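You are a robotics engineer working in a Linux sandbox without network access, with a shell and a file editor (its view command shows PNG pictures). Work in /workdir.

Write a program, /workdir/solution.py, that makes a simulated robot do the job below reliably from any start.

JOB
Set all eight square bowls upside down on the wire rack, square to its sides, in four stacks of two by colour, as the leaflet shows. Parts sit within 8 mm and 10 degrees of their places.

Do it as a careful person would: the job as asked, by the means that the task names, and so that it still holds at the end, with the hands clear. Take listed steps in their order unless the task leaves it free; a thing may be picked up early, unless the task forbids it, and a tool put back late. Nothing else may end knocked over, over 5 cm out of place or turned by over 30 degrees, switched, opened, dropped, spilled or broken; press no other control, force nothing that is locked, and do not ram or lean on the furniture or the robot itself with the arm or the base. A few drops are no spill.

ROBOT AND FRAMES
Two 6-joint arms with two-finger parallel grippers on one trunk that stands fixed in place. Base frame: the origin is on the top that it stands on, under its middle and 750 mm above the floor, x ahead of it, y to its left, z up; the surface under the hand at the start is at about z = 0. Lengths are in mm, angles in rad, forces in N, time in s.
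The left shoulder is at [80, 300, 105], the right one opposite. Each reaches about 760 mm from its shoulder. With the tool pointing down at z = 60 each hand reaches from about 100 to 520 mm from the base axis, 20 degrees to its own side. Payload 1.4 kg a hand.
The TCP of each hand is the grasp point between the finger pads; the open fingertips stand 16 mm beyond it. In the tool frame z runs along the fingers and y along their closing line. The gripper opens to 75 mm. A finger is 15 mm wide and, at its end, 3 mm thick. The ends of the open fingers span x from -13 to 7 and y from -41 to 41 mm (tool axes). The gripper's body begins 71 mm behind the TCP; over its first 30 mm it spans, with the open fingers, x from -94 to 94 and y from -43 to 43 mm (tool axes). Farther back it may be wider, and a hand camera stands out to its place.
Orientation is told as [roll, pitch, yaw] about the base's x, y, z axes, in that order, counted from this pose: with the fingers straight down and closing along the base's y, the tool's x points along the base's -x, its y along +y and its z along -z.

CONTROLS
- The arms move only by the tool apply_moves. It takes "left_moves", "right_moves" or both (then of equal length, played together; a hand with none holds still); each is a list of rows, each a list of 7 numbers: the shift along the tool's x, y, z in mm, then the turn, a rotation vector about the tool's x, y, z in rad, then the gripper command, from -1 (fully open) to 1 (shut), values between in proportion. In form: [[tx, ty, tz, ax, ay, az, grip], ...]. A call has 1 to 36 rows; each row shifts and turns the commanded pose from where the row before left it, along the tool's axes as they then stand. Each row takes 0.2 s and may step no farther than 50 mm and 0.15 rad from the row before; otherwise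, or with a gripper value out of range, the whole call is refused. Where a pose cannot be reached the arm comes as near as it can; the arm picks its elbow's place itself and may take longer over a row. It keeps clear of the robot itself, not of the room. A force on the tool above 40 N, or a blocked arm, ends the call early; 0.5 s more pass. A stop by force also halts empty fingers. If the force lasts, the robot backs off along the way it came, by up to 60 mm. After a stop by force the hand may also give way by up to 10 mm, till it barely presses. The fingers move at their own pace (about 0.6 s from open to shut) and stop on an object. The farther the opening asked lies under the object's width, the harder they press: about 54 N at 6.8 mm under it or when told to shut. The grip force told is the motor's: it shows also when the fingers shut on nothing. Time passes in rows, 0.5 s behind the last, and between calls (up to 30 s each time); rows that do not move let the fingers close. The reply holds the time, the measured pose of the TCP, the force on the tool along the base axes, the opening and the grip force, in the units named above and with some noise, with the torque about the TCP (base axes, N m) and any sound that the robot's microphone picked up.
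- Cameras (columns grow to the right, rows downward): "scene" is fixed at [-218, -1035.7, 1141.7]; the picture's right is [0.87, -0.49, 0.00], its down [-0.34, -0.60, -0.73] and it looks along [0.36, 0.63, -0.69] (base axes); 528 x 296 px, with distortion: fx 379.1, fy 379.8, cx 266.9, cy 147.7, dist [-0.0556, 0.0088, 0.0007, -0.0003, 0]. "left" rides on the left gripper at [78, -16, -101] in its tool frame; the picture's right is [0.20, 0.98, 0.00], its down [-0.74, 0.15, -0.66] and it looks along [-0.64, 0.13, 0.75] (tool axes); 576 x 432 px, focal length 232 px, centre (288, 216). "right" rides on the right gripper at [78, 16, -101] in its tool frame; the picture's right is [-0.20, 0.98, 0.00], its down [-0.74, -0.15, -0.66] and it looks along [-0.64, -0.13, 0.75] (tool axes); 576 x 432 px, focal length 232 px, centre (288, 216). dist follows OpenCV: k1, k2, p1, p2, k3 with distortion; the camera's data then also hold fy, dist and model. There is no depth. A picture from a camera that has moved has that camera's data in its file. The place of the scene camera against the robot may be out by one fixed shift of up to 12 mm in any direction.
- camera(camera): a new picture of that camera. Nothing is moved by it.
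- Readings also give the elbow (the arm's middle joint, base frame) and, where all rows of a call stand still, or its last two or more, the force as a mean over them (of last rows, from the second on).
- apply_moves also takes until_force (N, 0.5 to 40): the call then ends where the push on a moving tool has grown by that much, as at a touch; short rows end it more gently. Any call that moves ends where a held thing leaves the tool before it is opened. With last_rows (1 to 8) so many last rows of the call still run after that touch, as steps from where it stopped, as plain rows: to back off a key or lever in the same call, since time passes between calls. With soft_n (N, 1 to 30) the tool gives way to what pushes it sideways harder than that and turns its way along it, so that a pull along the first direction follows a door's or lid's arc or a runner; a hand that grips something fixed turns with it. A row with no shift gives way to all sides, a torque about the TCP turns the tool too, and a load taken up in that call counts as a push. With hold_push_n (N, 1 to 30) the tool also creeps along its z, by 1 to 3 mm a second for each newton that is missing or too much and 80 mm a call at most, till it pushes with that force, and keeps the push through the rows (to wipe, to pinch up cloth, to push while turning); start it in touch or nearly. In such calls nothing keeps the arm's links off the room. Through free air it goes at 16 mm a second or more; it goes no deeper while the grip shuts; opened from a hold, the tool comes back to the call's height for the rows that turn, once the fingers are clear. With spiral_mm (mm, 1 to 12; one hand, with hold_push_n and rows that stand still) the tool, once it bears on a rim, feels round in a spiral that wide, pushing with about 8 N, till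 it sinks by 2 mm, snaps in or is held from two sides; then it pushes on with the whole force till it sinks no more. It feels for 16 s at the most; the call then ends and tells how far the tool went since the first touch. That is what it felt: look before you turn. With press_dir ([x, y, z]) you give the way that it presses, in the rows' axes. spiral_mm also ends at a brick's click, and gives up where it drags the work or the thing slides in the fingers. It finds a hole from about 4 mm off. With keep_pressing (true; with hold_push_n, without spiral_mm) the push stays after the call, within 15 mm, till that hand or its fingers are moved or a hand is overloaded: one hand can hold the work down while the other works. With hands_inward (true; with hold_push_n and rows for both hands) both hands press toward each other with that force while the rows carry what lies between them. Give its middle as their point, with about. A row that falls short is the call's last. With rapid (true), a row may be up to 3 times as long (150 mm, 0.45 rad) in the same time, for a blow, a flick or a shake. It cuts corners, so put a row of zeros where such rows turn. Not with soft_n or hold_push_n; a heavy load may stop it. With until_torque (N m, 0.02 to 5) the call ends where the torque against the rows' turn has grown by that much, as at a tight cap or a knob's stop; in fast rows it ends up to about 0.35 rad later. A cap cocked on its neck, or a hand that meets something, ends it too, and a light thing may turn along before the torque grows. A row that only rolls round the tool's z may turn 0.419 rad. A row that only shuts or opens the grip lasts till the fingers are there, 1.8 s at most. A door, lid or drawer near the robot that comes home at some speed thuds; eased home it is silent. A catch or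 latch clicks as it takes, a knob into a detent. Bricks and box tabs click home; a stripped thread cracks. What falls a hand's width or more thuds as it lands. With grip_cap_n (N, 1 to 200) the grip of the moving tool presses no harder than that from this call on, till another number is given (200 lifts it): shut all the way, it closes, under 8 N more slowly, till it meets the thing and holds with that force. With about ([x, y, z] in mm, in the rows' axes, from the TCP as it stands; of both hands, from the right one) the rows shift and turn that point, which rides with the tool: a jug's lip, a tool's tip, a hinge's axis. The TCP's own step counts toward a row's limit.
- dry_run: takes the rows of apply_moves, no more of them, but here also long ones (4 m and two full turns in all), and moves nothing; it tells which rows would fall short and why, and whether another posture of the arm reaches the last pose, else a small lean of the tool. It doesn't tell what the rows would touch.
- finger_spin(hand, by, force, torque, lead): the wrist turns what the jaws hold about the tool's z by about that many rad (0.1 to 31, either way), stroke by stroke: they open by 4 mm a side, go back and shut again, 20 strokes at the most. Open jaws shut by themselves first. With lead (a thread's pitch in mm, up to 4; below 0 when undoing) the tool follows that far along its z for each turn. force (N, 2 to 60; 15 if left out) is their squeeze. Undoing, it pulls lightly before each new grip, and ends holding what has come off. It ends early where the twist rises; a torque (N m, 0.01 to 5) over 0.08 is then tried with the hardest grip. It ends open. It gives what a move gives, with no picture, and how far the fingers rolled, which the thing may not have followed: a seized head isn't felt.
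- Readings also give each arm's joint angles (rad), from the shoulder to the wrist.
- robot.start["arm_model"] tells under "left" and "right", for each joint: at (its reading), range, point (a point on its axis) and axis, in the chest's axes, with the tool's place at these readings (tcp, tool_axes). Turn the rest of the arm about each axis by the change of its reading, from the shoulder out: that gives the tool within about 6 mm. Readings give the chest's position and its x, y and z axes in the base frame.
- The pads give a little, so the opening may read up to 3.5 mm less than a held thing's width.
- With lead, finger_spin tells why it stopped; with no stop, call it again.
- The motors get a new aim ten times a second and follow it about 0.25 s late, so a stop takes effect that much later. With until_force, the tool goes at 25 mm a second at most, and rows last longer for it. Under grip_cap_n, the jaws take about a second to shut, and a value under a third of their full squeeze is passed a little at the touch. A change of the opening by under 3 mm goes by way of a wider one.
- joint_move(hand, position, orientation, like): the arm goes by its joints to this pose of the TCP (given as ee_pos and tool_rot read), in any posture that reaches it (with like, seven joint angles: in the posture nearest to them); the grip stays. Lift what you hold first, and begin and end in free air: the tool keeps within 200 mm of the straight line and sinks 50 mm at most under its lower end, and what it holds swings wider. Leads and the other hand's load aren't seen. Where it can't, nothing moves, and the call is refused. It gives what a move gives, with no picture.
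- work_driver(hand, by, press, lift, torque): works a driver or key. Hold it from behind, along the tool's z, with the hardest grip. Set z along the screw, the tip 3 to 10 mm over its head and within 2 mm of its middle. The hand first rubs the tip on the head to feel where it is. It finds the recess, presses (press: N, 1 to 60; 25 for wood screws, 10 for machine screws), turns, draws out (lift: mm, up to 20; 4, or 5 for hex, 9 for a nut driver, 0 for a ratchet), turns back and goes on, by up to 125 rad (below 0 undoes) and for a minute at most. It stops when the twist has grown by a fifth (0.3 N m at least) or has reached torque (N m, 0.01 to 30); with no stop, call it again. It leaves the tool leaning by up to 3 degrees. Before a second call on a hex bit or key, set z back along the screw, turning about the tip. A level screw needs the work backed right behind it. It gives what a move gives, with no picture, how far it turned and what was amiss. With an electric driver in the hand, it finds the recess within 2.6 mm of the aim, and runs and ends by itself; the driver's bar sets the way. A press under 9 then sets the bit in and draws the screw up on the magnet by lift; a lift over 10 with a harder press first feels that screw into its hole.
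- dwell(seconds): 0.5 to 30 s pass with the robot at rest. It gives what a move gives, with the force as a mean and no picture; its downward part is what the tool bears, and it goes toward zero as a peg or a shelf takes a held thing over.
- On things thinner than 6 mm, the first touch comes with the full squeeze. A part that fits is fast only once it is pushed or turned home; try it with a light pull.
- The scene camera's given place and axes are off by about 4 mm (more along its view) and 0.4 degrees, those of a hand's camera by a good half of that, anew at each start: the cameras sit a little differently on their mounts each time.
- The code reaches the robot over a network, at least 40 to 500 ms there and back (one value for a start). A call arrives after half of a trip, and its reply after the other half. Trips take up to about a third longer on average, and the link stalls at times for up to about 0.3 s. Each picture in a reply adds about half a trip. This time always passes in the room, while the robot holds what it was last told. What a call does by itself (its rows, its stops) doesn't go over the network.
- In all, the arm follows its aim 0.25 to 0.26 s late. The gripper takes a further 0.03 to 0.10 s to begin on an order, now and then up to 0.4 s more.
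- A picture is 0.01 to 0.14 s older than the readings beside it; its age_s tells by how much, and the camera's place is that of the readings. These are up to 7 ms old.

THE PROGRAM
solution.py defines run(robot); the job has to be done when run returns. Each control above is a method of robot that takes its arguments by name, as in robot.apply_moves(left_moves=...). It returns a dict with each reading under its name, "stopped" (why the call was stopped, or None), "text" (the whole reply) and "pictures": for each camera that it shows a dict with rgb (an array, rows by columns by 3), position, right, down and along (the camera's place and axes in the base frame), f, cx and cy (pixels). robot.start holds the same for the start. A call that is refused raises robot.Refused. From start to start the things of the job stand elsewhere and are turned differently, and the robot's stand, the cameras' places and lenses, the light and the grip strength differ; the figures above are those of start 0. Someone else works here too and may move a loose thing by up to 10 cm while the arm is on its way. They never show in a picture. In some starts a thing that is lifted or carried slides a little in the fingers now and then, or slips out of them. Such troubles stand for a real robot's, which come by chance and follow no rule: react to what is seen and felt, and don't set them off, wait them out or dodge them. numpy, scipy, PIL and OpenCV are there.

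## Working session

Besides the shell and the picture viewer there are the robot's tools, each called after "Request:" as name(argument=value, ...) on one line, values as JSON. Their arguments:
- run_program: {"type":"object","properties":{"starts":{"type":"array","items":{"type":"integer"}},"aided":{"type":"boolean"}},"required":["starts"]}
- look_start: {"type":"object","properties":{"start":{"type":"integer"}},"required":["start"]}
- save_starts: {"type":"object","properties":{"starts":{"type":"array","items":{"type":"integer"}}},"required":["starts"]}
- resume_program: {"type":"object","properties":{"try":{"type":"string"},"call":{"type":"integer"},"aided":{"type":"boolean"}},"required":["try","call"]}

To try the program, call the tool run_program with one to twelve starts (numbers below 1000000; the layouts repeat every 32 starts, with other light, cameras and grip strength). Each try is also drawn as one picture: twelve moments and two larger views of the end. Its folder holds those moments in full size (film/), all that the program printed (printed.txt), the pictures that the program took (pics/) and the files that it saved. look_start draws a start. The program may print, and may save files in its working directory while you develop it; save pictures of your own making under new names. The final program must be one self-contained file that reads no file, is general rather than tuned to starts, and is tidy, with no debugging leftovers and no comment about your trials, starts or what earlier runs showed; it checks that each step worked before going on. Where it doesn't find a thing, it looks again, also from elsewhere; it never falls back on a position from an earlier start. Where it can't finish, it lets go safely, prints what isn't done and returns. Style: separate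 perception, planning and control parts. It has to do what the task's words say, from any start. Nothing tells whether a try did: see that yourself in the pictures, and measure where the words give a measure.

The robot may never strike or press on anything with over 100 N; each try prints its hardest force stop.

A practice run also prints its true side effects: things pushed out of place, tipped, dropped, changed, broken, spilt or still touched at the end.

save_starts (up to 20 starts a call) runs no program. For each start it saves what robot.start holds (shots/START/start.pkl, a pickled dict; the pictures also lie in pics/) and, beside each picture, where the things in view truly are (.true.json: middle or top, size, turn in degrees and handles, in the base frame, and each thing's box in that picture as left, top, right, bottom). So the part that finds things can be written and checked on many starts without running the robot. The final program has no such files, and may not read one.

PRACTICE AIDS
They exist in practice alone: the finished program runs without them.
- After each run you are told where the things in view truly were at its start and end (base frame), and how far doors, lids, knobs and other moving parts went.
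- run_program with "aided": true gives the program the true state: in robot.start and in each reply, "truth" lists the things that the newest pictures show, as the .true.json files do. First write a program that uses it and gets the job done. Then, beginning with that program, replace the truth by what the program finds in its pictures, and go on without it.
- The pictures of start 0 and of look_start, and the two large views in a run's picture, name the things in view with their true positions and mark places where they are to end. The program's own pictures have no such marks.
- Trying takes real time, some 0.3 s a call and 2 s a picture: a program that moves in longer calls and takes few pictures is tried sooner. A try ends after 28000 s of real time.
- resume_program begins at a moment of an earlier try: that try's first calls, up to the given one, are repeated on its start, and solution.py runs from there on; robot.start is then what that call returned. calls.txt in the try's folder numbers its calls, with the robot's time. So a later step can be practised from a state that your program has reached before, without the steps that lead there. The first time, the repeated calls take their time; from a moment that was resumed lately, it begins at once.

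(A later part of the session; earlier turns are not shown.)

```bash
cd /workdir; cat solution.py; cat dev/drive.py; cat src/e2_plans.py
```

```text
import sys, os; sys.path.insert(0,'/workdir/dev'); os.environ['SRC']='/workdir/snap/124129'
from drive import drive; import rig
def run(robot): drive(robot,60,rig.main,limit=560)
from lib import *
import lib, traceback
class Logged:
    def __init__(s,robot):
        s._r=robot; s.start=robot.start; s.Refused=robot.Refused; s.n=0; s.clock=0; s.truth=robot.start.get('truth'); s.out=open('trace.txt','w',buffering=1); s.pic=None; s.last=robot.start
        s.moves=open('moves.jsonl','w',buffering=1)
    def say(s,*a): s.out.write(f'{s.n:3d} {s.clock:6.1f} '+' '.join(map(str,a))+'\n')
    def __getattr__(s,name):
        f=getattr(s._r,name)
        def g(**k):
            s.n+=1; r=f(**k)
            if name=='camera': s.truth=r.get('truth'); s.pic=r['pictures'][k['camera']]; return r
            s.clock=r['clock']; s.last=r
            odd=[l for l in r['text'].split('\n') if l.split(':')[0] not in ('clock','chest position','chest axes') and not l.startswith(('left_','right_')) and 'allow a turn' not in l and l.strip()]
            if r['stopped'] or odd: s.say('!!',name,r['left_grip_width'],r['right_grip_width'],str(r['stopped'])[:70],[o[:90] for o in odd if o!=r['stopped']])
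            return r
        return g
def rel_truth(R,W,b):
    if not R.truth or W.rack is None: return ''
    rk=[t for t in R.truth if 'rack' in t['name']]
    if rk: R.rack=shift(*rk[0]['centre'][:2])@turn(z=np.radians(rk[0]['yaw']+90))
    if 'rack' not in R.__dict__: return ''
    p=(inverse(W.rack)@b.pose); ts=[t for t in R.truth if 'square' in t['name']]
    if not ts: return 'no truth'
    t=min(ts,key=lambda t:np.linalg.norm(carry(inverse(R.rack),t['centre'])-p[:3,3])); c=carry(inverse(R.rack),t['centre'])
    return f"est {p[:3,3].round(1)} tilt {np.degrees(np.arccos(np.clip(p[2,2],-1,1))):.0f} err {(p[:3,3]-c).round(1)} ttilt {t['tilt']}"
def wrap(o,n,before=None,after=None):
    f=getattr(o,n)
    def g(*a,**k):
        if before: before(*a)
        r=f(*a,**k)
        if after: after(r,*a)
        return r
    setattr(o,n,g)
def clean(W):
    W2=copy.copy(W); W2.__dict__={k:x for k,x in W.__dict__.items() if not callable(x)}; W2.glimpses=collections.deque(maxlen=5); return W2
def drive(robot,stop_after=None,main=None,save=True,limit=1300):
    R=Logged(robot); J=Job(R); W=J.world; os.makedirs('views',exist_ok=True); S={}
    lib.print=lambda *a: (R.say('PRINT',*a),print(R.n,*a))
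    def name(x): return getattr(x,'name',None) or getattr(x,'colour','')
    for n in ('take','hand_over','set_down','stack','lower','examine','search','inspect','recover'):
        wrap(J,n,lambda *a,n=n: R.say('==',n,*map(name,a)))
    def snap(v,limb): pickle.dump((clean(W),limb.name,R.pic,R.truth),open(f'views/{R.n:04d}.pkl','wb'))
    if save: wrap(J,'view',after=snap)
    if not hasattr(lib,'_fr'): lib._fr=lib.fit_rack; lib._find=lib.find_rack
    def fr(*a): S['rack']=r=lib._fr(*a); return r
    def find(*a): S['rack']=r=lib._find(*a); return r
    lib.fit_rack,lib.find_rack=fr,find
    def racked(tag):
        def after(ok,v,*a):
            f=S.pop('rack',None)
            if f: R.say(' ',tag,v.limb.name,ok,f'{f.matched:.3f} seen {f.seen:.2f}',deg(step_between(S['p0'],v.pose)),W.calibration.state[36:].round(2))
        return after
    wrap(W,'sight_rack',lambda v,*a: S.update(p0=v.pose),racked('rack')); wrap(W,'rack_unchanged',lambda v,*a: S.update(p0=v.pose),racked('hover'))
    wrap(W,'fit',after=lambda f,*a: S.setdefault('fits',[]).append(f))
    wrap(W,'note_bowl',after=lambda r,v,b,f: S.update(noted=f))
    def tracked(r,v,b):
        fs=S.pop('fits',[]); f=S.pop('noted',None) or (max(fs,key=lambda f:f.matched) if fs else None)
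        if r is not None or f:
            R.say('  trk',v.limb.name,b.colour,r,f'm {f.matched:.2f} s {f.seen:.2f} n{len(fs)}' if f else '',rel_truth(R,W,b),('inhand',deg(step_between(b.grasp.held,inverse(b.local))).tolist(),'w',float(b.holder.width)) if b.holder else b.support)
    wrap(W,'track',lambda *a: (S.pop('fits',0),S.pop('noted',0)),tracked)
    wrap(W,'discover',after=lambda b,v,c: b and R.say('  new',v.limb.name,c,f'm {S["noted"].matched:.2f} s {S["noted"].seen:.2f}',rel_truth(R,W,b),b.support))
    D=J.drive
    wrap(D,'grip',lambda l,o: S.update(o=D.openings[l],t=R.clock),lambda r,l,o: o!=S['o'] and R.say('  grip',l.name,o,l.width,R.last[l.name+'_grasp_force'],R.last[l.name+'_contact_force'],f'{R.clock-S["t"]:.1f}s','other',W.other(l).width))
    wrap(D,'part',lambda *a: S.update(t=R.clock),lambda r,g,o,away,l,goal: R.say('  part',l.name,l.width,R.last[l.name+'_grasp_force'],np.round(apart(l.tool,goal),1),f'{R.clock-S["t"]:.1f}s'))
    wrap(D,'settle',lambda l,g,*w: S.update(s0=(R.n,np.round(apart(l.tool,g),1))),lambda r,l,g,*w: R.say('  settle',l.name,R.n-S['s0'][0],S['s0'][1],np.round(apart(l.tool,g),1),R.last[l.name+'_contact_force']))
    def played(r,cs):
        for l,c in cs.items(): R.moves.write(json.dumps(dict(n=R.n,t=R.clock,hand=l.name,rows=len(c),q0=S['q0'][l].tolist(),cmd=np.array(c)[-3:].tolist(),q=l.joints.tolist(),sag=D.sags[l].tolist(),w=float(l.width),held=W.held_by(l) is not None,force=list(map(float,R.last[l.name+'_contact_force']))))+'\n')
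    wrap(D,'play',lambda cs: S.update(q0={l:l.joints for l in cs}),played)
    wrap(D,'relax',after=lambda r,l,*o: R.say('  relax',l.name,l.width,R.last[l.name+'_grasp_force'],R.last[l.name+'_contact_force']))
    P=J.planner
    wrap(P,'hand_over',after=lambda r,*a: R.say('  plan',f'tilt {np.degrees(np.arccos(r[0][2,2])):.0f}',(r[0]-r[1])[:3,3].round(),f'turn {apart(r[0],r[1])[1]:.0f}'))
    def late(*a):
        if R.clock>limit: raise KeyboardInterrupt
    wrap(J,'view',late)
    if stop_after: J.MOST_STEPS=stop_after
    try: main(J,R) if main else J.run()
    except KeyboardInterrupt: lib.print('dev time limit')
    except Exception: R.say(traceback.format_exc()); print(traceback.format_exc()[-900:])
    R.say('cal',np.degrees(W.calibration.state[:6]).round(1),W.calibration.state[6:9].round(1),np.degrees(W.calibration.state[18:24]).round(1),W.calibration.state[24:27].round(1))
    return J
FAR, CLEAR, NEAR = 70.0, 45.0, 25.0
LOOSE = 7.0
TIPS = (0.0, 0.12, 0.24, 0.36)


class Grasp:
    """A tool's pose in a bowl's frame, the way back from there, and how far the tool tips on that way."""

    def __init__(self, by_base, tool, back, tip=0.0, flaw=0.0):
        self.by_base, self.tool, self.back, self.tip = by_base, tool, np.asarray(back, float), tip
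        self.flaw = flaw + 0.5 * tip
        self.opening, self.closing = (WIDE_OPEN, 67.0) if by_base else (36.0, 0.0)
        self.held = self.at(3.5 if by_base else 0.0)

    def at(self, gap):
        gap = np.asarray(gap, float)
        return frame(pos=gap[..., None] * self.back) @ self.tool @ turn(y=-self.tip * np.maximum(gap, 0) / FAR)

    @property
    def way(self):
        return self.at([0, NEAR, CLEAR, FAR])

    def holds(self, width):
        return 69 < width < 74.6 if self.by_base else 1.2 < width < 9

    def firm(self, width):
        """The base tapers, so the wider a grip on it, the farther it can slide."""
        return self.holds(width) and (width > 72.6 or not self.by_base)


def as_held(bowl, way=None):
    """The grasp as it is now seen on a held bowl, with its own or another's way back."""
    way = way or bowl.grasp
    return Grasp(bowl.grasp.by_base, inverse(bowl.local), way.back, way.tip)


def withdrawal(tool):
    """The poses by which opened fingers leave a wall that they pinched: straight back, then back and up."""
    return [tool @ shift(z=-40), shift(z=25) @ tool @ shift(z=-85)]


def wall_grasps():
    """Pinches of a wall just under the rim, with the fingers along its slope."""
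    grasps = []
    for quarter, side, slant in itertools.product(QUARTERS, (0, np.pi), (0.1, -0.25, -0.6)):
        wall = quarter @ shift(0, 44.5, 18) @ turn(x=-0.3)
        tool = wall @ frame(TOOL_DOWN) @ turn(z=side) @ turn(y=slant)
        grasps.append(Grasp(False, tool, wall[:3, 2], flaw=0.04 * side + 0.15 * (slant > 0)))
    return grasps


def base_grasps(slant=0.7, depth=16.5):
    """Grips across the base, with the tips as far up the wall as the open fingers go. The slant gives the reach."""
    tool = shift(z=depth - BOWL_HEIGHT / 2) @ turn(y=-slant) @ shift(-4, 0, -15)
    return [Grasp(True, quarter @ tool, (0, 0, -1), tip) for quarter in QUARTERS for tip in TIPS]


WALL_GRASPS, BASE_GRASPS = wall_grasps(), base_grasps()


class Planner:
    """Chooses what to do next, and the poses to do it in."""

    def __init__(self, world):
        self.world = world
        self.random = np.random.default_rng(0)

    def placer(self, bowl):
        """The arm that reaches this bowl's stack."""
        return self.world.limbs["left" if STACKS[bowl.colour][1] > 0 else "right"]

    def place(self, colour, layer):
        return self.world.rack @ resting(*STACKS[colour], DECK + layer * NESTING, 0.0, False)

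    def misfit(self, bowl, layer):
        """How far a bowl is off its place in that layer; up to 1 is well within what the job allows."""
        place = self.place(bowl.colour, layer)
        step = step_between(place, alike(bowl.pose, place))
        return max(np.linalg.norm(step[:3]) / 5.5, abs(step[2]) / (NESTING / 2), np.linalg.norm(step[3:]) / 0.12)

    def stack(self, colour):
        """The bowls that sit in their places in one stack, from the bottom up."""
        bowls = sorted((b for b in self.world.bowls if b.colour == colour and self.world.on_rack(b)),
                       key=lambda b: b.pose[2, 3])
        stack = []
        for bowl in bowls:
            bowl.placed = self.misfit(bowl, len(stack)) < (1.3 if bowl.placed else 1.0)
            if bowl.placed:
                stack.append(bowl)
        return stack

    def undone(self):
        return [(colour, layer) for colour, layer in ORDER if len(self.stack(colour)) <= layer]

    def usable(self, colour):
        return [bowl for bowl in self.world.bowls if bowl.colour == colour and not bowl.given_up]

    def due(self):
        """The colour of the leaflet's next step for which there is a bowl."""
        return next((colour for colour, layer in self.undone() if len(self.usable(colour)) > layer), None)

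    def astray(self):
        """The bowls that lie on the rack out of place, the highest first."""
        bowls = [b for b in self.world.bowls if self.world.on_rack(b) and b not in self.stack(b.colour)]
        return sorted(bowls, key=lambda b: -b.pose[2, 3])

    def is_next(self, bowl):
        return self.due() == bowl.colour and not self.astray()

    def seat(self, bowl):
        """Where a held bowl is to come to rest: on the lower one of its stack, or just clear of its neighbours."""
        stack = self.stack(bowl.colour)
        if stack:
            return shift(z=NESTING) @ stack[-1].levelled(DECK)
        x, y = STACKS[bowl.colour]
        return self.world.rack @ resting(1.035 * x, y, DECK, 0.0, False)

    def route(self, limb, start, goal):
        """Postures that take an arm and its load to a goal, above all that lies on the table."""
        bowl = self.world.held_by(limb)
        space = Space(self.world, limb, hand_load(limb, limb.width, bowl and bowl.local), floor=BOWL_HEIGHT + 5)
        for _ in range(3):
            path, lack = space.route(start, goal, self.random)
            if lack < 18:
                return path
        raise NoWay(f"the {limb.name} arm has no free way")

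    def gap_to_other(self, limb, joints, others):
        """For postures of an arm, their distance from the other arm in any of its postures."""
        other = self.world.other(limb)
        balls = limb.model.balls(joints, hand_load(limb, WIDE_OPEN))
        busy, sizes = other.model.balls(np.atleast_2d(others), hand_load(other, WIDE_OPEN))
        return gap_between(balls, (busy.reshape(-1, 3), np.tile(sizes, len(busy))))

    def rest(self, limb, clear_of):
        """A folded posture, swung aside as far as the other arm's postures call for."""
        rests = RESTS[limb.name]
        return rests[np.argmax(np.minimum(self.gap_to_other(limb, rests, clear_of), 70))]

    def viewpoint(self, limb, target, distance, slope, unlike=(), clear_of=None):
        """A posture in which the camera sees a target from about so far and so steeply, unlike those given."""
        count, random = 5000, self.random
        far = distance * random.uniform(0.85, 1.25, count)
        steep = np.clip(slope + random.uniform(-0.3, 0.3, count), 0, np.pi / 2)
        sights = shift(*target) @ turn(z=random.uniform(-np.pi, np.pi, count)) @ turn(y=np.pi / 2 + steep) \
            @ turn(z=random.uniform(-np.pi, np.pi, count)) @ shift(z=-far)
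        joints = limb.model.joints(sights @ turn(x=-0.42) @ inverse(limb.mount))
        keep = limb.model.slack(joints) > 0.12
        joints, sights, far, steep = joints[keep], sights[keep], far[keep], steep[keep]
        space = Space(self.world, limb, hand_load(limb, WIDE_OPEN), floor=BOWL_HEIGHT + 5)
        room = space.room(joints)
        if clear_of is not None:
            room = np.minimum(room, self.gap_to_other(limb, joints, clear_of) - 70)
        rays = target + np.linspace(0.25, 0.9, 6)[:, None] * (sights[:, None, :3, 3] - target)
        blocked = np.maximum(25 - space.distance(rays).min(axis=-1), 0)
        cost = 3 * np.abs(far / distance - 1) + 3 * np.abs(steep - slope) + 0.03 * blocked \
            + 0.25 * np.abs(joints - limb.joints).max(axis=-1) + 0.05 * np.maximum(45 - room, 0) + 99 * (room < 25)
        if len(unlike):
            cost -= 1.5 * np.minimum(np.linalg.norm(joints[:, None] - np.array(unlike), axis=-1).min(axis=-1), 1.5)
        if not len(cost) or cost.min() > 50:
            raise NoWay(f"the {limb.name} hand finds no place to look from")
        return joints[cost.argmin()]

    def rack_viewpoint(self, limb, unlike=(), clear_of=None):
        return self.viewpoint(limb, carry(self.world.rack_guess, (0, 0, DECK)), 320, 0.87, unlike, clear_of)

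    def spots_to_search(self, points):
        """Spots all over the table and the rack, those near the points first."""
        spots = np.vstack([lattice(np.arange(130, 620, 120), np.arange(-600, 601, 120), [BOWL_HEIGHT / 2]),
                           carry(self.world.rack, lattice((-50, 50), (-90, 90), [DECK + BOWL_HEIGHT / 2]))])
        return spots[np.argsort(np.linalg.norm(spots[:, None] - np.array(points), axis=-1).min(axis=1))]

    def nested(self, pose):
        """The bowls that one at this pose lies in or on so closely that fingers fit round both."""
        return [bowl for bowl in self.world.bowls if apart(bowl.pose, pose)[0] < 2.5 * NESTING]

    def grasp_merits(self, limb, bowl, poses, ignoring=()):
        """The grasps that suit a bowl lying at these poses, and their merits for each pose."""
        grasps = WALL_GRASPS if poses[0, 2, 2] > -0.2 else BASE_GRASPS
        space = Space(self.world, limb, hand_load(limb, grasps[0].opening), [bowl, *self.nested(poses[0]), *ignoring])
        merits = space.ease(poses[:, None, None] @ np.array([grasp.way for grasp in grasps]))
        return grasps, merits - np.array([grasp.flaw for grasp in grasps])

    def picks(self, bowl, ignoring=()):
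        """The merits of the arms and grasps that could take up a bowl."""
        placer = self.placer(bowl)
        best = self.world.other(placer) if bowl.mouth_up else placer
        options = {}
        for limb in self.world.limbs.values():
            grasps, merits = self.grasp_merits(limb, bowl, bowl.pose[None], [self.world.other(limb), *ignoring])
            for grasp, merit in zip(grasps, merits[0]):
                if merit > -1:
                    glare = max((bowl.pose @ grasp.tool @ limb.mount)[0, 2], 0)
                    options[limb, grasp] = merit + 0.6 * (limb is best) - 0.1 * glare - 0.4 * bowl.tried.count(grasp)
        return options

    def pick(self, bowl):
        options = self.picks(bowl)
        return max(options, key=options.get)

    def wanted(self):
        """The bowls to take up next: those that are astray on the rack, else those that are due."""
        return self.astray() or [b for b in self.usable(self.due()) if not self.world.on_rack(b)]

    def next_bowl(self):
        """The wanted bowl that is easiest to take, else one that is in its way; None if there is none."""
        world, wanted = self.world, self.wanted()
        merits = {bowl: max(self.picks(bowl).values(), default=-9) for bowl in wanted if bowl in world.uncovered()}
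        if max(merits.values(), default=-9) > -9:
            return max(merits, key=merits.get)
        near = sorted((b for b in world.uncovered() if b not in wanted), key=lambda b: apart(b.pose, wanted[0].pose)[0])
        for bowl in near:
            if (world.covers(bowl, wanted[0]) or self.picks(wanted[0], [bowl])) and self.picks(bowl):
                return bowl
        return None

    def crowding(self, pose, bowl):
        """Whether another bowl lies too near a pose on the table."""
        return any(apart(other.pose, pose)[0] < 112 for other in self.world.bowls if other is not bowl)

    def ways_down(self, limb, grasp, poses):
        """The ways in which a bowl held so could be set down, and their merits for each of these poses."""
        ways = [Grasp(grasp.by_base, grasp.tool, (0, 0, np.sign(poses[0, 2, 2])), tip) for tip in TIPS]
        ignoring = [self.world.other(limb), self.world.held_by(self.world.other(limb)), *self.nested(poses[0])]
        space = Space(self.world, limb, hand_load(limb, grasp.opening), ignoring)
        merits = space.ease(poses[:, None, None] @ np.array([way.way for way in ways]), 0.0)
        return ways, merits - np.array([way.flaw for way in ways])

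    def way_to_seat(self, limb, grasp, seats):
        """Of a seat's like poses the one that suits the hand, and the way down to it."""
        ways, merits = self.ways_down(limb, grasp, seats)
        if merits.max() < -1:
            raise NoWay(f"the {limb.name} hand cannot reach the stack")
        seat, way = np.unravel_index(merits.argmax(), merits.shape)
        return seats[seat], ways[way]

    def spot(self, limb, bowl):
        """A free pose on the table, and the way down to it, from where the arm that needs the bowl can take it."""
        placer, mouth_up = self.placer(bowl), not bowl.grasp.by_base
        taker = self.world.other(placer) if mouth_up else placer
        x, y, yaw = self.random.uniform((90, -520, -np.pi), (560, 520, np.pi), (6000, 3)).T
        space = Space(self.world, limb, None, [self.world.other(limb)])
        free = np.minimum(space.distance(np.c_[x, y, 0 * x + 30]), np.hypot(x - limb.model.base[0], y - limb.model.base[1]) - 70)
        poses = resting(x, y, 0.0, yaw, mouth_up)[free > 72]
        free = free[free > 72]
        ways, merits = self.ways_down(limb, as_held(bowl), poses)
        first = np.minimum(merits.max(axis=1), 0.8) + np.minimum(free, 110) / 80 \
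            - np.linalg.norm(poses[:, :3, 3] - taker.model.base, axis=1) / 1500
        chosen = np.argsort(-first)[:120]
        second = self.grasp_merits(taker, bowl, poses[chosen], [self.world.other(taker)])[1].max(axis=1)
        best = chosen[np.argmax(first[chosen] + 1.5 * second)]
        if merits[best].max() < -1:
            raise Setback(f"there is no spot to set the {bowl.colour} bowl down")
        return poses[best], ways[merits[best].argmax()]

    def hand_over(self, giver, bowl):
        """Where a pinched bowl changes hands: just above its seat, as low and flat as the arms allow.

        Gives that pose, the seat and the other hand's grasp.
        """
        taker, random = self.world.other(giver), self.random
        grasps = [grasp for grasp in BASE_GRASPS if not grasp.tip]
        held, reaching = np.array([grasp.held for grasp in grasps]), np.array([grasp.at([0, FAR]) for grasp in grasps])
        seats = self.seat(bowl) @ QUARTERS
        giving = Space(self.world, giver, hand_load(giver, bowl.grasp.opening), [taker])
        taking = Space(self.world, taker, hand_load(taker, WIDE_OPEN), [giver, bowl, *self.nested(seats[0])])
        choices = np.argwhere(np.array([self.ways_down(taker, g, seats)[1].max(axis=1) for g in grasps]).T > -1)
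        if not len(choices):
            raise NoWay(f"the {taker.name} hand cannot reach the {bowl.colour} stack")

        def turning(steps, chosen, shares):
            """The bowl's poses on its way to just above the seat, which it reaches at a share of 0."""
            steps, ends = shares[:, None] * steps[:, None], seats[chosen[:, 0], None] @ shift(z=-NEAR)
            rots = Rotation.from_rotvec(steps[..., 3:].reshape(-1, 3)).as_matrix().reshape(len(steps), -1, 3, 3)
            return frame(rots @ ends[..., :3, :3], ends[..., :3, 3] + steps[..., :3])

        def costs(steps, chosen):
            poses = turning(steps, chosen, np.array([1.0, 0.7, 0.4, 0.0]))
            pinch = poses[:, 0] @ inverse(bowl.local)
            gives = giver.model.joints(np.stack([pinch, *withdrawal(pinch), shift(z=CLEAR) @ pinch], 1))
            takes = taker.model.joints(np.concatenate([poses[:, :1] @ reaching[chosen[:, 1]],
                                                       poses[:, 1:] @ held[chosen[:, 1], None]], 1))
            slack = np.minimum(giver.model.slack(gives).min(axis=1), taker.model.slack(takes).min(axis=1))
            cost, ok = 500 - 50 * slack, np.flatnonzero(slack > 0.05)[:600]
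            poses, gives, takes, steps = poses[ok], gives[ok], takes[ok], steps[ok]
            rims = BOWL_SHAPE[-64::4] @ np.swapaxes(poses[..., :3, :3], -1, -2) + poses[..., None, :3, 3]
            pinching, withdrawn = (giver.model.balls(gives[:, k], giving.on_hand) for k in (0, 2))
            rooms = [giving.room(gives).min(axis=1) - 17, taking.room(takes[:, :4]).min(axis=1) - 12,
                     (giving.distance(rims[:, :3]).min(axis=-1) - [16, 10, 7]).min(axis=1),
                     gap_between(taker.model.balls(takes[:, 0], taking.on_hand), pinching) - 5,
                     gap_between(taker.model.balls(takes[:, 4], taking.on_hand), withdrawn) - 15,
                     ball_distance(rims.reshape(len(ok), 64, 3), *withdrawn).min(axis=1) - 12,
                     100 * (slack[ok] - 0.13)]
            cost[ok] = np.linalg.norm(steps[:, :3], axis=1) / 15 + 1.5 * np.linalg.norm(steps[:, 3:], axis=1) \
                + 4 * np.arccos(-poses[:, 0, 2, 2]) + 0.5 * np.maximum(-poses[:, 0, 0, 2], 0) \
                + (np.minimum(rooms, 0) ** 2).sum(axis=0) / 8
            return cost

        steps = random.uniform((-60, -50, 0, -1.4, -1.4, -0.9), (30, 50, 170, 1.4, 1.4, 0.9), (12000, 6))
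        chosen = random.choice(choices, len(steps))
        for width in (1.0, 1.0, 0.7, 0.5, 0.4, 0.3, 0.2, 0.1, 0.0):
            cost = costs(steps, chosen)
            top = np.resize(np.argsort(cost)[:20], 300)
            jitter = width * random.standard_normal((300, 6)) * [15, 15, 15, 0.15, 0.15, 0.15]
            jitter[:20] = 0
            steps, chosen = steps[top] + jitter, chosen[top]
        if cost.min() > 25:
            raise NoWay(f"the hands cannot pass the {bowl.colour} bowl between them")
        self.last_cost = cost.min()
        return turning(steps[:1], chosen[:1], np.ones(1))[0, 0], seats[chosen[0, 0]], grasps[chosen[0, 1]]
```

Request:
run_program(starts=[6,3,7,0], aided=true)

```text
start 6: the program ran to its end; ended at 563 s after 329 calls; force stops 0; side effects: none; picture: runs/029_start6/film.png
truly, at the start (base frame, mm): square bowl middle [276.0, 212.0, 22.0], turned -72.0 degrees; square bowl middle [433.0, -455.0, 22.0], turned -70.0 degrees; square bowl middle [261.0, 415.0, 22.0], turned -10.0 degrees; square bowl middle [374.0, -318.0, 22.0], turned 17.0 degrees; square bowl middle [479.0, 248.0, 22.0], turned -78.0 degrees; square bowl middle [172.0, -186.0, 22.0], turned -42.0 degrees; square bowl middle [466.0, 430.0, 22.0], turned 179.0 degrees; square bowl middle [291.0, -480.0, 22.0], turned 1.0 degrees; bowl leaflet middle [618.0, -416.0, 133.0], turned -90.0 degrees; wire rack middle [383.0, -38.0, 86.0], turned -90.0 degrees
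truly, at the end (base frame, mm): square bowl middle [276.0, 212.0, 22.0], turned -72.0 degrees; square bowl middle [433.0, -455.0, 22.0], turned -70.0 degrees; square bowl middle [261.0, 415.0, 22.0], turned -10.0 degrees; square bowl middle [374.0, -318.0, 22.0], turned 17.0 degrees; square bowl middle [479.0, 248.0, 22.0], turned -78.0 degrees; square bowl middle [172.0, -186.0, 22.0], turned -42.0 degrees; square bowl middle [458.0, -34.0, 172.0], turned 161.0 degrees; square bowl middle [291.0, -480.0, 22.0], turned 1.0 degrees; wire rack middle [381.0, -38.0, 86.0], turned -90.0 degrees; bowl leaflet middle [618.0, -416.0, 133.0], turned -90.0 degrees
71 rig
80 the blue bowl has slid in the fingers
104 rig
113 the blue bowl has slid in the fingers
133 rig
143 the blue bowl has slid in the fingers
167 the fingers found no hold on the blue bowl
196 rig
224 the fingers found no hold on the blue bowl
246 the blue bowl has slipped from the right hand
246 stopped in row 12 (right hand): the held thing left the tool; the commanded pose is now the measured one
258 the blue bowl is not seen where it was
266 the blue bowl is not seen where it was
274 the blue bowl is not seen where it was
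282 the blue bowl is not seen where it was
290 the blue bowl is not seen where it was
298 the blue bowl is not seen where it was
306 the blue bowl is not seen where it was
314 the blue bowl is not seen where it was
322 the blue bowl is not seen where it was
329 dev time limit

start 3: the program ran to its end; ended at 296 s after 139 calls; force stops 0; side effects: blue bowl is still touched; picture: runs/029_start3/film.png
truly, at the start (base frame, mm): square bowl middle [291.0, 226.0, 22.0], turned -66.0 degrees; square bowl middle [427.0, -412.0, 22.0], turned 176.0 degrees; square bowl middle [285.0, 358.0, 22.0], turned -97.0 degrees; square bowl middle [406.0, -285.0, 22.0], turned 98.0 degrees; square bowl middle [553.0, 216.0, 22.0], turned -128.0 degrees; square bowl middle [221.0, -328.0, 22.0], turned 37.0 degrees; square bowl middle [466.0, 503.0, 22.0], turned -1.0 degrees; square bowl middle [269.0, -539.0, 22.0], turned 37.0 degrees; wire rack middle [383.0, -38.0, 86.0], turned -90.0 degrees; bowl leaflet middle [616.0, -468.0, 133.0], turned -91.0 degrees
truly, at the end (base frame, mm): square bowl middle [291.0, 226.0, 22.0], turned -66.0 degrees; square bowl middle [427.0, -412.0, 22.0], turned 176.0 degrees; square bowl middle [285.0, 358.0, 22.0], turned -97.0 degrees; square bowl middle [406.0, -285.0, 22.0], turned 98.0 degrees; square bowl middle [553.0, 216.0, 22.0], turned -128.0 degrees; square bowl middle [221.0, -328.0, 22.0], turned 37.0 degrees; square bowl middle [367.0, 266.0, 243.0], turned -79.0 degrees; square bowl middle [269.0, -539.0, 22.0], turned 37.0 degrees; wire rack middle [383.0, -38.0, 86.0], turned -90.0 degrees; bowl leaflet middle [616.0, -468.0, 133.0], turned -91.0 degrees
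ere is no spot to set the blue bowl down
137 there is no spot to set the blue bowl down
137 there is no spot to set the blue bowl down
137 there is no spot to set the blue bowl down
137 there is no spot to set the blue bowl down
137 there is no spot to set the blue bowl down
137 there is no spot to set the blue bowl down
137 there is no spot to set the blue bowl down
137 there is no spot to set the blue bowl down
137 there is no spot to set the blue bowl down
137 there is no spot to set the blue bowl down
137 there is no spot to set the blue bowl down
137 there is no spot to set the blue bowl down
137 there is no spot to set the blue bowl down
137 there is no spot to set the blue bowl down
137 there is no spot to set the blue bowl down
137 there is no spot to set the blue bowl down
137 there is no spot to set the blue bowl down
137 there is no spot to set the blue bowl down
137 there is no spot to set the blue bowl down
137 there is no spot to set the blue bowl down
137 there is no spot to set the blue bowl down
137 there is no spot to set the blue bowl down
137 there is no spot to set the blue bowl down
137 there is no spot to set the blue bowl down
137 there is no spot to set the blue bowl down
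137 there is no spot to set the blue bowl down
137 there is no spot to set the blue bowl down
137 there is no spot to set the blue bowl down
137 there is no spot to set the blue bowl down
137 there is no spot to set the blue bowl down
137 there is no spot to set the blue bowl down
137 there is no spot to set the blue bowl down
137 there is no spot to set the blue bowl down
137 there is no spot to set the blue bowl down
137 there is no spot to set the blue bowl down
137 there is no spot to set the blue bowl down
137 there is no spot to set the blue bowl down
137 there is no spot to set the blue bowl down
137 there is no spot to set the blue bowl down
137 there is no spot to set the blue bowl down
137 there is no spot to set the blue bowl down
137 there is no spot to set the blue bowl down
137 there is no spot to set the blue bowl down
139 not done: the lower blue bowl is not in its place
139 not done: the lower pink bowl is not in its place
139 not done: the lower green bowl is not in its place
139 not done: the lower yellow bowl is not in its place
139 not done: the upper blue bowl is not in its place
139 not done: the upper pink bowl is not in its place
139 not done: the upper green bowl is not in its place
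139 not done: the upper yellow bowl is not in its place

start 7: the program ran to its end; ended at 566 s after 372 calls; force stops 0; side effects: green bowl is still touched; picture: runs/029_start7/film.png
truly, at the start (base frame, mm): square bowl middle [303.0, 206.0, 22.0], turned -71.0 degrees; square bowl middle [432.0, -472.0, 22.0], turned -89.0 degrees; square bowl middle [361.0, 472.0, 22.0], turned 106.0 degrees; square bowl middle [405.0, -284.0, 22.0], turned 13.0 degrees; square bowl middle [571.0, 215.0, 22.0], turned -70.0 degrees; square bowl middle [256.0, -278.0, 22.0], turned -113.0 degrees; square bowl middle [519.0, 428.0, 22.0], turned -49.0 degrees; square bowl middle [231.0, -456.0, 22.0], turned -176.0 degrees; bowl leaflet middle [618.0, -402.0, 133.0], turned -89.0 degrees; wire rack middle [383.0, -38.0, 86.0], turned -90.0 degrees
truly, at the end (base frame, mm): square bowl middle [303.0, 206.0, 22.0], turned -71.0 degrees; square bowl middle [432.0, -472.0, 22.0], turned -89.0 degrees; square bowl middle [320.0, -106.0, 272.0], turned -43.0 degrees; square bowl middle [256.0, -278.0, 22.0], turned -113.0 degrees; square bowl middle [423.0, -95.0, 171.0], turned -88.0 degrees; square bowl middle [231.0, -456.0, 22.0], turned -176.0 degrees; wire rack middle [371.0, -44.0, 86.0], turned -87.0 degrees; bowl leaflet middle [618.0, -402.0, 133.0], turned -89.0 degrees
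63 rig
81 rig
99 rig
117 rig
199 rig
222 rig
243 rig
272 the fingers found no hold on the pink bowl
288 rig
336 what is on the rack has shifted
350 rig
366 rig
372 dev time limit

start 0: the program ran to its end; ended at 497 s after 341 calls; force stops 0; side effects: pink bowl is still touched; picture: runs/029_start0/film.png
truly, at the start (base frame, mm): square bowl middle [244.0, 202.0, 22.0], turned -108.0 degrees; square bowl middle [445.0, -471.0, 22.0], turned 103.0 degrees; square bowl middle [205.0, 362.0, 22.0], turned -33.0 degrees; square bowl middle [437.0, -304.0, 22.0], turned -163.0 degrees; square bowl middle [383.0, 194.0, 22.0], turned -87.0 degrees; square bowl middle [298.0, -298.0, 22.0], turned -50.0 degrees; square bowl middle [447.0, 382.0, 22.0], turned -51.0 degrees; square bowl middle [305.0, -456.0, 22.0], turned -166.0 degrees; bowl leaflet middle [618.0, -416.0, 133.0], turned -90.0 degrees; wire rack middle [383.0, -38.0, 86.0], turned -90.0 degrees
truly, at the end (base frame, mm): square bowl middle [244.0, 202.0, 22.0], turned -108.0 degrees; square bowl middle [445.0, -471.0, 22.0], turned 103.0 degrees; square bowl middle [205.0, 362.0, 22.0], turned -33.0 degrees; square bowl middle [410.0, 23.0, 218.0], turned -47.0 degrees; square bowl middle [383.0, 194.0, 22.0], turned -87.0 degrees; square bowl middle [298.0, -298.0, 22.0], turned -50.0 degrees; square bowl middle [432.0, -93.0, 171.0], turned -92.0 degrees; square bowl middle [305.0, -456.0, 22.0], turned -166.0 degrees; wire rack middle [383.0, -38.0, 86.0], turned -90.0 degrees
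56 rig
76 rig
103 rig
121 rig
180 rig
181 stopped in row 1 (left hand): the held thing left the tool; the commanded pose is now the measured one
189 the pink bowl has slid in the fingers
202 rig
220 rig
239 rig
257 rig
266 the pink bowl has slid in the fingers
283 rig
300 rig
318 rig
341 dev time limit
```

```bash
cd /workdir; for s in 6 3 7 0; do echo "--- $s"; grep -E "RIG|relax|grip .* 67|!!|plan" runs/029_start$s/trace.txt | cut -c1-150 | head -70; done
```

```text
--- 6
 59  131.3   plan tilt 117 [-2.  2. 49.] turn 71
 69  148.8   grip right 67.0 72.9 48.8 [0.5, -2.1, 0.9] 1.0s other 2.2
 70  149.9   relax right 72.8 48.1 [3.0, -1.5, -0.3]
 71  151.1 !! apply_moves 6.8 67.2 stopped in row 1 (right hand): the held thing left the tool; the comma []
 71  151.1 RIG 0 relax right 72.8 -> 67.2 LOST jump 0.4
 72  152.1   grip left 0.0 3.0 47.5 [-0.9, 0.3, -0.3] 1.0s other 67.2
 77  157.8   plan tilt 115 [ 1.  7. 49.] turn 73
 80  164.1   plan tilt 115 [ 8.  4. 48.] turn 71
 90  175.6   grip right 67.0 72.3 48.5 [-4.6, -1.9, 0.4] 1.0s other 3.0
 91  176.8   relax right 72.2 46.5 [-0.1, 0.0, 0.6]
 94  179.4   grip right 67.0 72.2 47.8 [1.5, -1.2, -0.6] 0.9s other 3.0
 95  180.6   relax right 72.1 47.4 [1.2, -1.2, 0.4]
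 98  183.6   grip right 67.0 72.6 48.7 [2.5, -1.6, 0.3] 0.8s other 3.0
 99  184.8   relax right 72.6 48.6 [0.9, 0.7, 0.4]
102  187.2   grip right 67.0 72.7 49.2 [-1.0, -2.5, -0.6] 0.9s other 3.0
103  188.4   relax right 72.7 49.0 [1.3, 0.7, 0.0]
104  189.4 !! apply_moves 6.2 67.2 stopped in row 1 (right hand): the held thing left the tool; the comma []
104  189.4 RIG 1 relax right 72.7 -> 67.2 LOST jump 0.7
105  190.4   grip left 0.0 5.7 50.2 [-0.1, -0.1, -0.9] 1.0s other 67.2
110  196.1   plan tilt 119 [ 2.  4. 50.] turn 69
113  201.2   plan tilt 94 [-9. 17. 81.] turn 89
124  221.8   grip right 67.0 72.2 48.7 [-5.0, -3.6, 0.1] 0.9s other 5.7
125  223.0   relax right 72.2 49.2 [-3.0, -3.9, 0.0]
128  226.2   grip right 67.0 72.3 49.0 [-3.4, -3.6, 2.5] 1.0s other 5.7
129  227.3   relax right 72.3 48.6 [-1.7, -2.5, 1.1]
132  230.3   grip right 67.0 72.8 43.6 [-3.7, -5.3, -0.6] 0.8s other 5.7
132  230.3   norelax
133  231.7 !! apply_moves 7.5 69.1 stopped in row 1 (right hand): the held thing left the tool; the comma []
133  231.7 RIG 2 none right 72.8 -> 69.1 LOST jump 3.7
139  239.1   plan tilt 118 [-2.  7. 48.] turn 66
143  254.4   plan tilt 121 [-7.  6. 49.] turn 69
154  266.0   grip right 67.0 67.2 2.8 [5.7, -3.2, 3.0] 0.8s other 6.9
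155  267.2   relax right 67.1 0.3 [0.0, 0.2, -2.6]
158  270.1   grip right 67.0 68.3 7.1 [6.6, -2.2, 3.0] 1.0s other 7.0
159  271.2   relax right 68.1 5.3 [1.9, -0.6, -0.9]
162  273.9   grip right 67.0 68.8 9.6 [5.1, -3.0, 0.9] 1.0s other 7.0
163  275.1   relax right 67.4 1.7 [2.8, -0.8, 0.2]
166  277.9   grip right 67.0 67.0 0.0 [4.0, -3.5, 1.3] 0.9s other 7.0
167  279.1   relax right 67.0 0.2 [5.6, -1.1, 3.1]
170  284.0   plan tilt 98 [-15.  24.  57.] turn 84
186  313.5   grip right 67.0 72.6 49.6 [-4.1, -2.1, 0.1] 1.0s other 6.8
187  314.6   relax right 72.5 49.4 [3.2, 2.4, 0.2]
190  317.6   grip right 67.0 72.4 48.8 [-2.6, -4.2, 0.9] 0.9s other 6.8
191  318.8   relax right 72.3 48.7 [0.5, -0.6, 1.3]
194  322.0   grip right 67.0 72.9 49.0 [-2.6, -3.9, -0.9] 1.0s other 6.8
195  323.1   relax right 72.6 48.0 [1.0, -0.8, 0.5]
196  324.6 RIG 3 relax right 72.6 -> 72.5  jump 0.6
200  334.9   plan tilt 123 [-4. -2. 52.] turn 67
211  359.4   grip right 67.0 67.6 1.9 [2.0, -3.8, 1.5] 1.0s other 6.6
212  360.5   relax right 67.4 1.5 [-1.6, -0.3, -4.5]
215  363.4   grip right 67.0 68.1 5.7 [4.5, -3.1, 2.0] 0.9s other 6.7
216  364.8   relax right 67.9 3.8 [2.1, -0.8, -1.3]
219  367.7   grip right 67.0 66.7 0.5 [5.0, -1.9, 1.6] 1.0s other 6.7
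220  368.8   relax right 66.6 0.1 [1.5, -1.2, -1.4]
223  371.7   grip right 67.0 66.8 0.9 [4.7, -1.7, 2.0] 0.9s other 6.7
224  372.9   relax right 66.7 0.3 [4.2, -0.9, -1.0]
227  377.9   plan tilt 96 [-2. 15. 87.] turn 85
239  404.2   grip right 67.0 72.3 49.0 [-3.8, -4.4, 0.8] 0.8s other 6.5
240  405.4   relax right 72.2 49.0 [-3.3, -0.6, 0.7]
243  408.7   grip right 67.0 72.7 49.7 [-6.0, -2.8, 0.6] 1.0s other 6.5
244  409.8   relax right 72.7 49.7 [-3.9, 0.5, 0.3]
245  411.1 RIG 4 relax right 72.7 -> 72.6  jump 0.0
246  414.2 !! apply_moves 36.4 66.7 stopped in row 12 (right hand): the held thing left the tool; the comm []
--- 3
 45  102.5   plan tilt 118 [-1. -2. 50.] turn 73
 57  122.9   grip right 67.0 73.2 47.7 [8.3, -3.6, 1.7] 1.0s other 2.1
 58  124.2   relax right 72.9 47.4 [5.9, -3.5, 1.6]
 59  125.3 RIG 0 relax right 72.9 -> 72.4  jump 0.2
 63  131.5   plan tilt 126 [-44. -10. 101.] turn 65
 75  150.0   grip right 67.0 73.4 48.6 [8.1, -5.6, 6.3] 0.8s other 2.4
 76  151.3   relax right 73.3 48.9 [-2.4, 1.4, -3.8]
 77  152.4 !! apply_moves 6.9 66.5 stopped in row 1 (right hand): the held thing left the tool; the comma []
 77  152.4 RIG 1 relax right 73.3 -> 66.5 LOST jump 0.9
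 83  160.0   plan tilt 119 [ 8.  7. 49.] turn 69
 86  166.6   plan tilt 120 [-0.  4. 49.] turn 66
 97  180.2   grip right 67.0 66.8 0.9 [5.3, -1.7, 2.7] 1.1s other 6.1
 98  181.4   relax right 66.4 0.8 [-1.2, -0.4, -1.6]
101  185.0   grip right 67.0 71.4 47.0 [4.8, -2.2, 1.6] 1.4s other 5.9
102  186.3   relax right 71.2 46.4 [-1.2, -1.6, 0.2]
105  189.8   grip right 67.0 71.8 47.0 [8.2, -0.9, 2.1] 1.0s other 5.9
106  191.1   relax right 71.7 47.0 [2.8, -0.9, 0.8]
109  194.8 !! apply_moves 5.9 67.3 stopped in row 1 (right hand): the held thing left the tool; the comma []
114  201.3   plan tilt 94 [-14.  15.  76.] turn 91
123  223.6 PRINT the blue bowl lies elsewhere than planned
125  227.6   plan tilt 123 [-4.  1. 49.] turn 64
135  251.1 PRINT the blue bowl lies elsewhere than planned
--- 7
 47  106.6   plan tilt 121 [ 14. -10.  50.] turn 67
 57  124.0   grip right 67.0 67.2 0.7 [-1.6, -2.3, -0.6] 1.0s other 2.7
 58  125.1   relax right 67.1 0.1 [1.2, -1.7, 0.4]
 61  128.0   grip right 67.0 73.2 45.7 [4.4, -2.8, 1.4] 1.0s other 2.3
 62  129.2   relax right 73.2 46.0 [3.6, -0.2, -0.1]
 63  130.3 RIG 0 relax right 73.2 -> 72.9  jump 0.1
 67  136.6   plan tilt 118 [-4.  1. 49.] turn 70
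 79  152.8   grip right 67.0 73.3 46.4 [3.4, -3.4, 0.4] 0.9s other 2.2
 80  154.0   relax right 73.3 46.3 [-5.0, 2.3, -2.0]
 81  155.0 RIG 1 relax right 73.3 -> 73.3  jump 0.9
 85  160.0   plan tilt 115 [-6. -6. 51.] turn 71
 98  177.1   grip right 67.0 73.5 34.1 [5.6, -3.5, 1.1] 0.9s other 2.2
 98  177.1   norelax
 99  178.1 RIG 2 none right 73.5 -> 73.5  jump 0.9
103  183.1   plan tilt 119 [ 2.  9. 49.] turn 73
115  200.5   grip right 67.0 73.2 43.9 [5.6, -3.1, 1.7] 0.9s other 2.1
116  201.7   relax right 73.2 44.1 [0.3, 1.6, -0.1]
117  202.7 RIG 3 relax right 73.2 -> 73.2  jump 0.1
121  207.5   plan tilt 115 [-5.  3. 48.] turn 72
134  224.8   grip right 67.0 73.2 43.8 [2.5, -0.9, 0.3] 0.8s other 2.2
135  225.9   relax right 73.2 43.7 [1.6, -1.3, -0.3]
136  226.9 RIG 4 relax right 73.2 -> 73.2  jump 0.1
142  235.4   grip right 67.0 66.8 0.1 [-3.4, -1.3, -2.2] 0.8s other 35.8
155  254.6   grip right 67.0 73.4 44.5 [3.3, 3.4, 3.4] 0.9s other 35.8
156  255.8   relax right 73.4 44.4 [0.7, 1.3, -0.8]
165  264.5   grip right 67.0 67.2 0.0 [-3.4, -1.6, -3.6] 0.8s other 35.8
179  287.5   plan tilt 108 [-1. -2. 52.] turn 72
190  306.3   grip left 67.0 71.6 31.1 [2.5, 1.4, 0.2] 0.9s other 2.3
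191  307.5   relax left 71.6 30.9 [-2.3, 0.0, -1.8]
194  311.2   grip left 67.0 72.4 31.4 [-4.9, 2.7, -0.4] 1.5s other 2.3
195  312.3   relax left 72.4 31.3 [-0.3, 1.2, 0.0]
198  315.0   grip left 67.0 72.8 36.5 [-4.2, 4.5, 0.4] 0.9s other 2.3
198  315.0   norelax
199  316.3 RIG 5 none left 72.8 -> 72.8  jump 0.2
203  322.2   plan tilt 122 [-20. -16.  53.] turn 74
216  340.9   grip left 67.0 67.2 0.7 [-5.1, 1.7, -0.2] 0.9s other 2.6
217  342.1   relax left 67.1 0.7 [3.5, -1.2, -1.5]
220  345.2   grip left 67.0 73.1 43.3 [3.8, 1.5, 0.4] 0.8s other 2.6
221  346.4   relax left 73.1 43.5 [5.1, -0.2, 0.9]
222  347.3 RIG 6 relax left 73.1 -> 73.1  jump 0.1
226  353.7   plan tilt 107 [ 4. -3. 52.] turn 73
237  370.5   grip left 67.0 72.6 31.5 [1.0, 2.4, 2.6] 1.5s other 2.4
238  371.7   relax left 72.6 31.8 [-2.8, 1.1, -0.3]
241  375.2   grip left 67.0 73.1 41.1 [-4.9, 3.4, -0.2] 1.5s other 2.4
242  376.3   relax left 73.1 41.5 [-1.3, 0.6, 0.4]
243  377.3 RIG 7 relax left 73.1 -> 73.1  jump 0.0
247  382.8   plan tilt 120 [-20.  -4.  49.] turn 76
259  399.6   grip left 67.0 67.3 0.4 [-3.4, 1.9, -2.3] 1.0s other 2.6
260  400.8   relax left 67.3 0.3 [-1.7, 0.5, -2.5]
263  403.4   grip left 67.0 67.2 0.2 [7.7, 2.5, 2.7] 0.9s other 2.6
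264  404.6   relax left 67.2 0.3 [-0.6, 0.0, -2.0]
267  407.4   grip left 67.0 67.0 1.3 [7.7, 1.8, 2.1] 0.9s other 2.6
268  408.6   relax left 67.0 0.6 [0.3, 0.0, -2.2]
271  411.5   grip left 67.0 66.9 0.2 [6.1, 2.4, 2.3] 1.0s other 2.6
272  412.6   relax left 66.9 0.1 [2.1, 0.7, -2.6]
275  416.9   plan tilt 119 [-16.  -7.  51.] turn 83
287  432.6   grip left 67.0 73.6 34.6 [6.8, 0.4, 0.3] 1.0s other 2.6
287  432.6   norelax
288  433.5 RIG 8 none left 73.6 -> 73.6  jump 0.1
292  439.0   plan tilt 106 [ 6. -0. 52.] turn 75
303  455.5   grip left 67.0 67.2 0.6 [0.4, 2.0, 2.4] 0.9s other 2.3
304  456.7   relax left 67.1 0.2 [-3.7, 0.9, -1.6]
307  459.6   grip left 67.0 73.1 43.4 [-3.9, 3.6, 0.1] 1.0s other 2.3
308  460.7   relax left 73.1 43.2 [-2.5, 1.4, 0.2]
309  461.7 RIG 9 relax left 73.1 -> 73.1  jump 0.1
317  471.9   grip left 67.0 67.0 0.1 [3.3, -1.7, 0.8] 0.9s other 35.9
332  494.4   plan tilt 126 [-3. -3. 48.] turn 68
336  507.4   plan tilt 127 [ 1.  6. 50.] turn 70
348  526.6   grip right 67.0 72.8 42.6 [3.8, -3.0, 0.5] 1.0s other 2.3
349  527.7   relax right 72.8 42.5 [-1.3, 0.9, -1.2]
--- 0
 39   84.8   plan tilt 120 [ 4.  5. 50.] turn 68
 50  103.0   grip right 67.0 71.9 33.3 [-2.6, -1.1, 0.7] 1.9s other 2.5
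 51  104.1   relax right 71.9 32.3 [2.2, 0.0, 0.1]
 54  106.8   grip right 67.0 73.0 52.3 [-2.3, -0.3, 0.0] 0.9s other 2.5
 55  108.1   relax right 72.9 52.6 [-2.9, 1.2, -2.1]
 56  109.0 RIG 0 relax right 72.9 -> 72.9  jump 0.6
 60  114.6   plan tilt 119 [ 1.  2. 50.] turn 72
 74  131.0   grip right 67.0 73.2 52.2 [4.8, -1.3, -0.1] 1.0s other 2.3
 75  132.1   relax right 73.2 51.9 [-1.7, 0.5, -1.8]
 76  133.4 RIG 1 relax right 73.2 -> 73.2  jump 0.1
 80  139.0   plan tilt 117 [ 4. 11. 50.] turn 74
 94  157.6   grip right 67.0 72.0 37.2 [6.4, -2.7, 1.7] 1.0s other 2.1
 95  158.7   relax right 72.0 36.9 [1.7, -0.8, 1.4]
 98  161.9   grip right 67.0 72.5 42.7 [4.6, -2.9, 1.8] 0.9s other 2.1
 99  163.1   relax right 72.5 41.8 [2.2, -0.5, 0.5]
102  165.8   grip right 67.0 73.3 53.2 [3.8, -1.4, -0.2] 0.8s other 2.1
102  165.8   norelax
103  167.1 RIG 2 none right 73.3 -> 73.3  jump 0.3
107  172.4   plan tilt 116 [-1.  4. 49.] turn 73
119  189.0   grip right 67.0 73.0 53.0 [2.9, -2.3, 0.3] 0.9s other 2.4
120  190.2   relax right 73.0 52.1 [3.6, -1.5, -0.6]
121  191.1 RIG 3 relax right 73.0 -> 73.0  jump 0.0
125  196.5   plan tilt 121 [-23.  -3.  77.] turn 67
139  215.3   grip right 67.0 72.9 53.7 [5.4, -4.4, 3.8] 0.8s other 2.3
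140  216.5   relax right 72.9 53.3 [3.0, -1.6, 2.2]
141  217.4 RIG 4 relax right 72.9 -> 72.9  jump 0.1
147  225.9   grip right 67.0 66.9 0.1 [-4.1, -2.7, -3.4] 0.9s other 35.7
164  254.4   plan tilt 117 [-14.  -8.  49.] turn 78
175  272.8   grip left 67.0 66.8 1.0 [-4.4, 2.1, -2.8] 1.0s other 2.4
176  273.9   relax left 66.6 0.5 [0.9, 1.0, -0.5]
179  277.7   grip left 67.0 72.7 51.6 [7.7, 2.0, 1.7] 1.4s other 2.4
179  277.7   norelax
180  278.7 RIG 5 none left 72.7 -> 71.6  jump 3.6
181  279.8 !! apply_moves 69.8 2.6 stopped in row 1 (left hand): the held thing left the tool; the comman []
186  285.5   plan tilt 119 [-15.  -1.  51.] turn 79
189  290.6   plan tilt 121 [-14.   2.  50.] turn 80
200  302.8   grip left 67.0 72.8 50.8 [7.4, 2.1, 2.3] 0.8s other 2.2
201  304.0   relax left 72.8 50.5 [-3.4, -0.3, -2.4]
202  304.9 RIG 6 relax left 72.8 -> 72.7  jump 0.1
206  310.1   plan tilt 114 [-20.   8.  65.] turn 76
218  326.0   grip left 67.0 73.4 49.0 [9.3, 3.2, 2.8] 0.9s other 2.0
219  327.2   relax left 73.3 49.0 [3.0, 0.6, 0.0]
220  328.5 RIG 7 relax left 73.3 -> 73.3  jump 0.0
224  333.6   plan tilt 122 [-21.   4.  50.] turn 79
238  351.6   grip left 67.0 72.9 52.5 [7.0, 1.1, 1.7] 1.5s other 2.3
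238  351.6   norelax
239  353.0 RIG 8 none left 72.9 -> 72.4  jump 0.3
243  357.9   plan tilt 116 [-64.  -9. 102.] turn 73
255  374.1   grip left 67.0 73.1 53.0 [4.3, 1.4, 1.2] 1.0s other 2.2
256  375.2   relax left 73.4 53.5 [-0.5, 0.3, -1.3]
257  376.2 !! apply_moves 67.2 7.0 stopped in row 1 (left hand): the held thing left the tool; the comman []
257  376.2 RIG 9 relax left 73.4 -> 67.2 LOST jump 0.5
258  377.2   grip right 0.0 3.9 53.7 [-0.2, 0.3, 0.3] 1.0s other 67.2
263  383.0   plan tilt 90 [-36.   5.  86.] turn 91
266  394.1   plan tilt 123 [-17.  -9.  55.] turn 76
277  413.6   grip left 67.0 72.6 41.7 [1.5, -0.1, -0.3] 1.0s other 3.7
278  414.8   relax left 72.6 42.0 [1.2, 1.1, 0.2]
281  417.8   grip left 67.0 72.7 52.2 [3.3, 1.1, 0.9] 1.0s other 3.7
282  418.9   relax left 72.8 51.1 [2.3, 0.0, -0.1]
283  420.2 RIG 10 relax left 72.8 -> 72.1  jump 0.1
287  425.4   plan tilt 120 [-16.  -3.  52.] turn 79
299  440.3   grip left 67.0 72.7 41.9 [-3.5, 0.3, 0.5] 0.9s other 4.0
299  440.3   norelax
300  441.3 RIG 11 none left 72.7 -> 72.3  jump 2.4
304  446.7   plan tilt 120 [-23. -10.  49.] turn 76
316  462.7   grip left 67.0 72.8 52.9 [9.1, 2.1, 2.1] 1.5s other 4.6
317  463.9   relax left 72.8 52.6 [2.9, 1.3, -1.7]
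318  465.1 RIG 12 relax left 72.8 -> 72.3  jump 0.2
322  470.7   plan tilt 122 [-24.  -2.  49.] turn 77
334  485.3   grip left 67.0 67.1 0.7 [-2.0, 1.5, -1.6] 0.7s other 4.9
```

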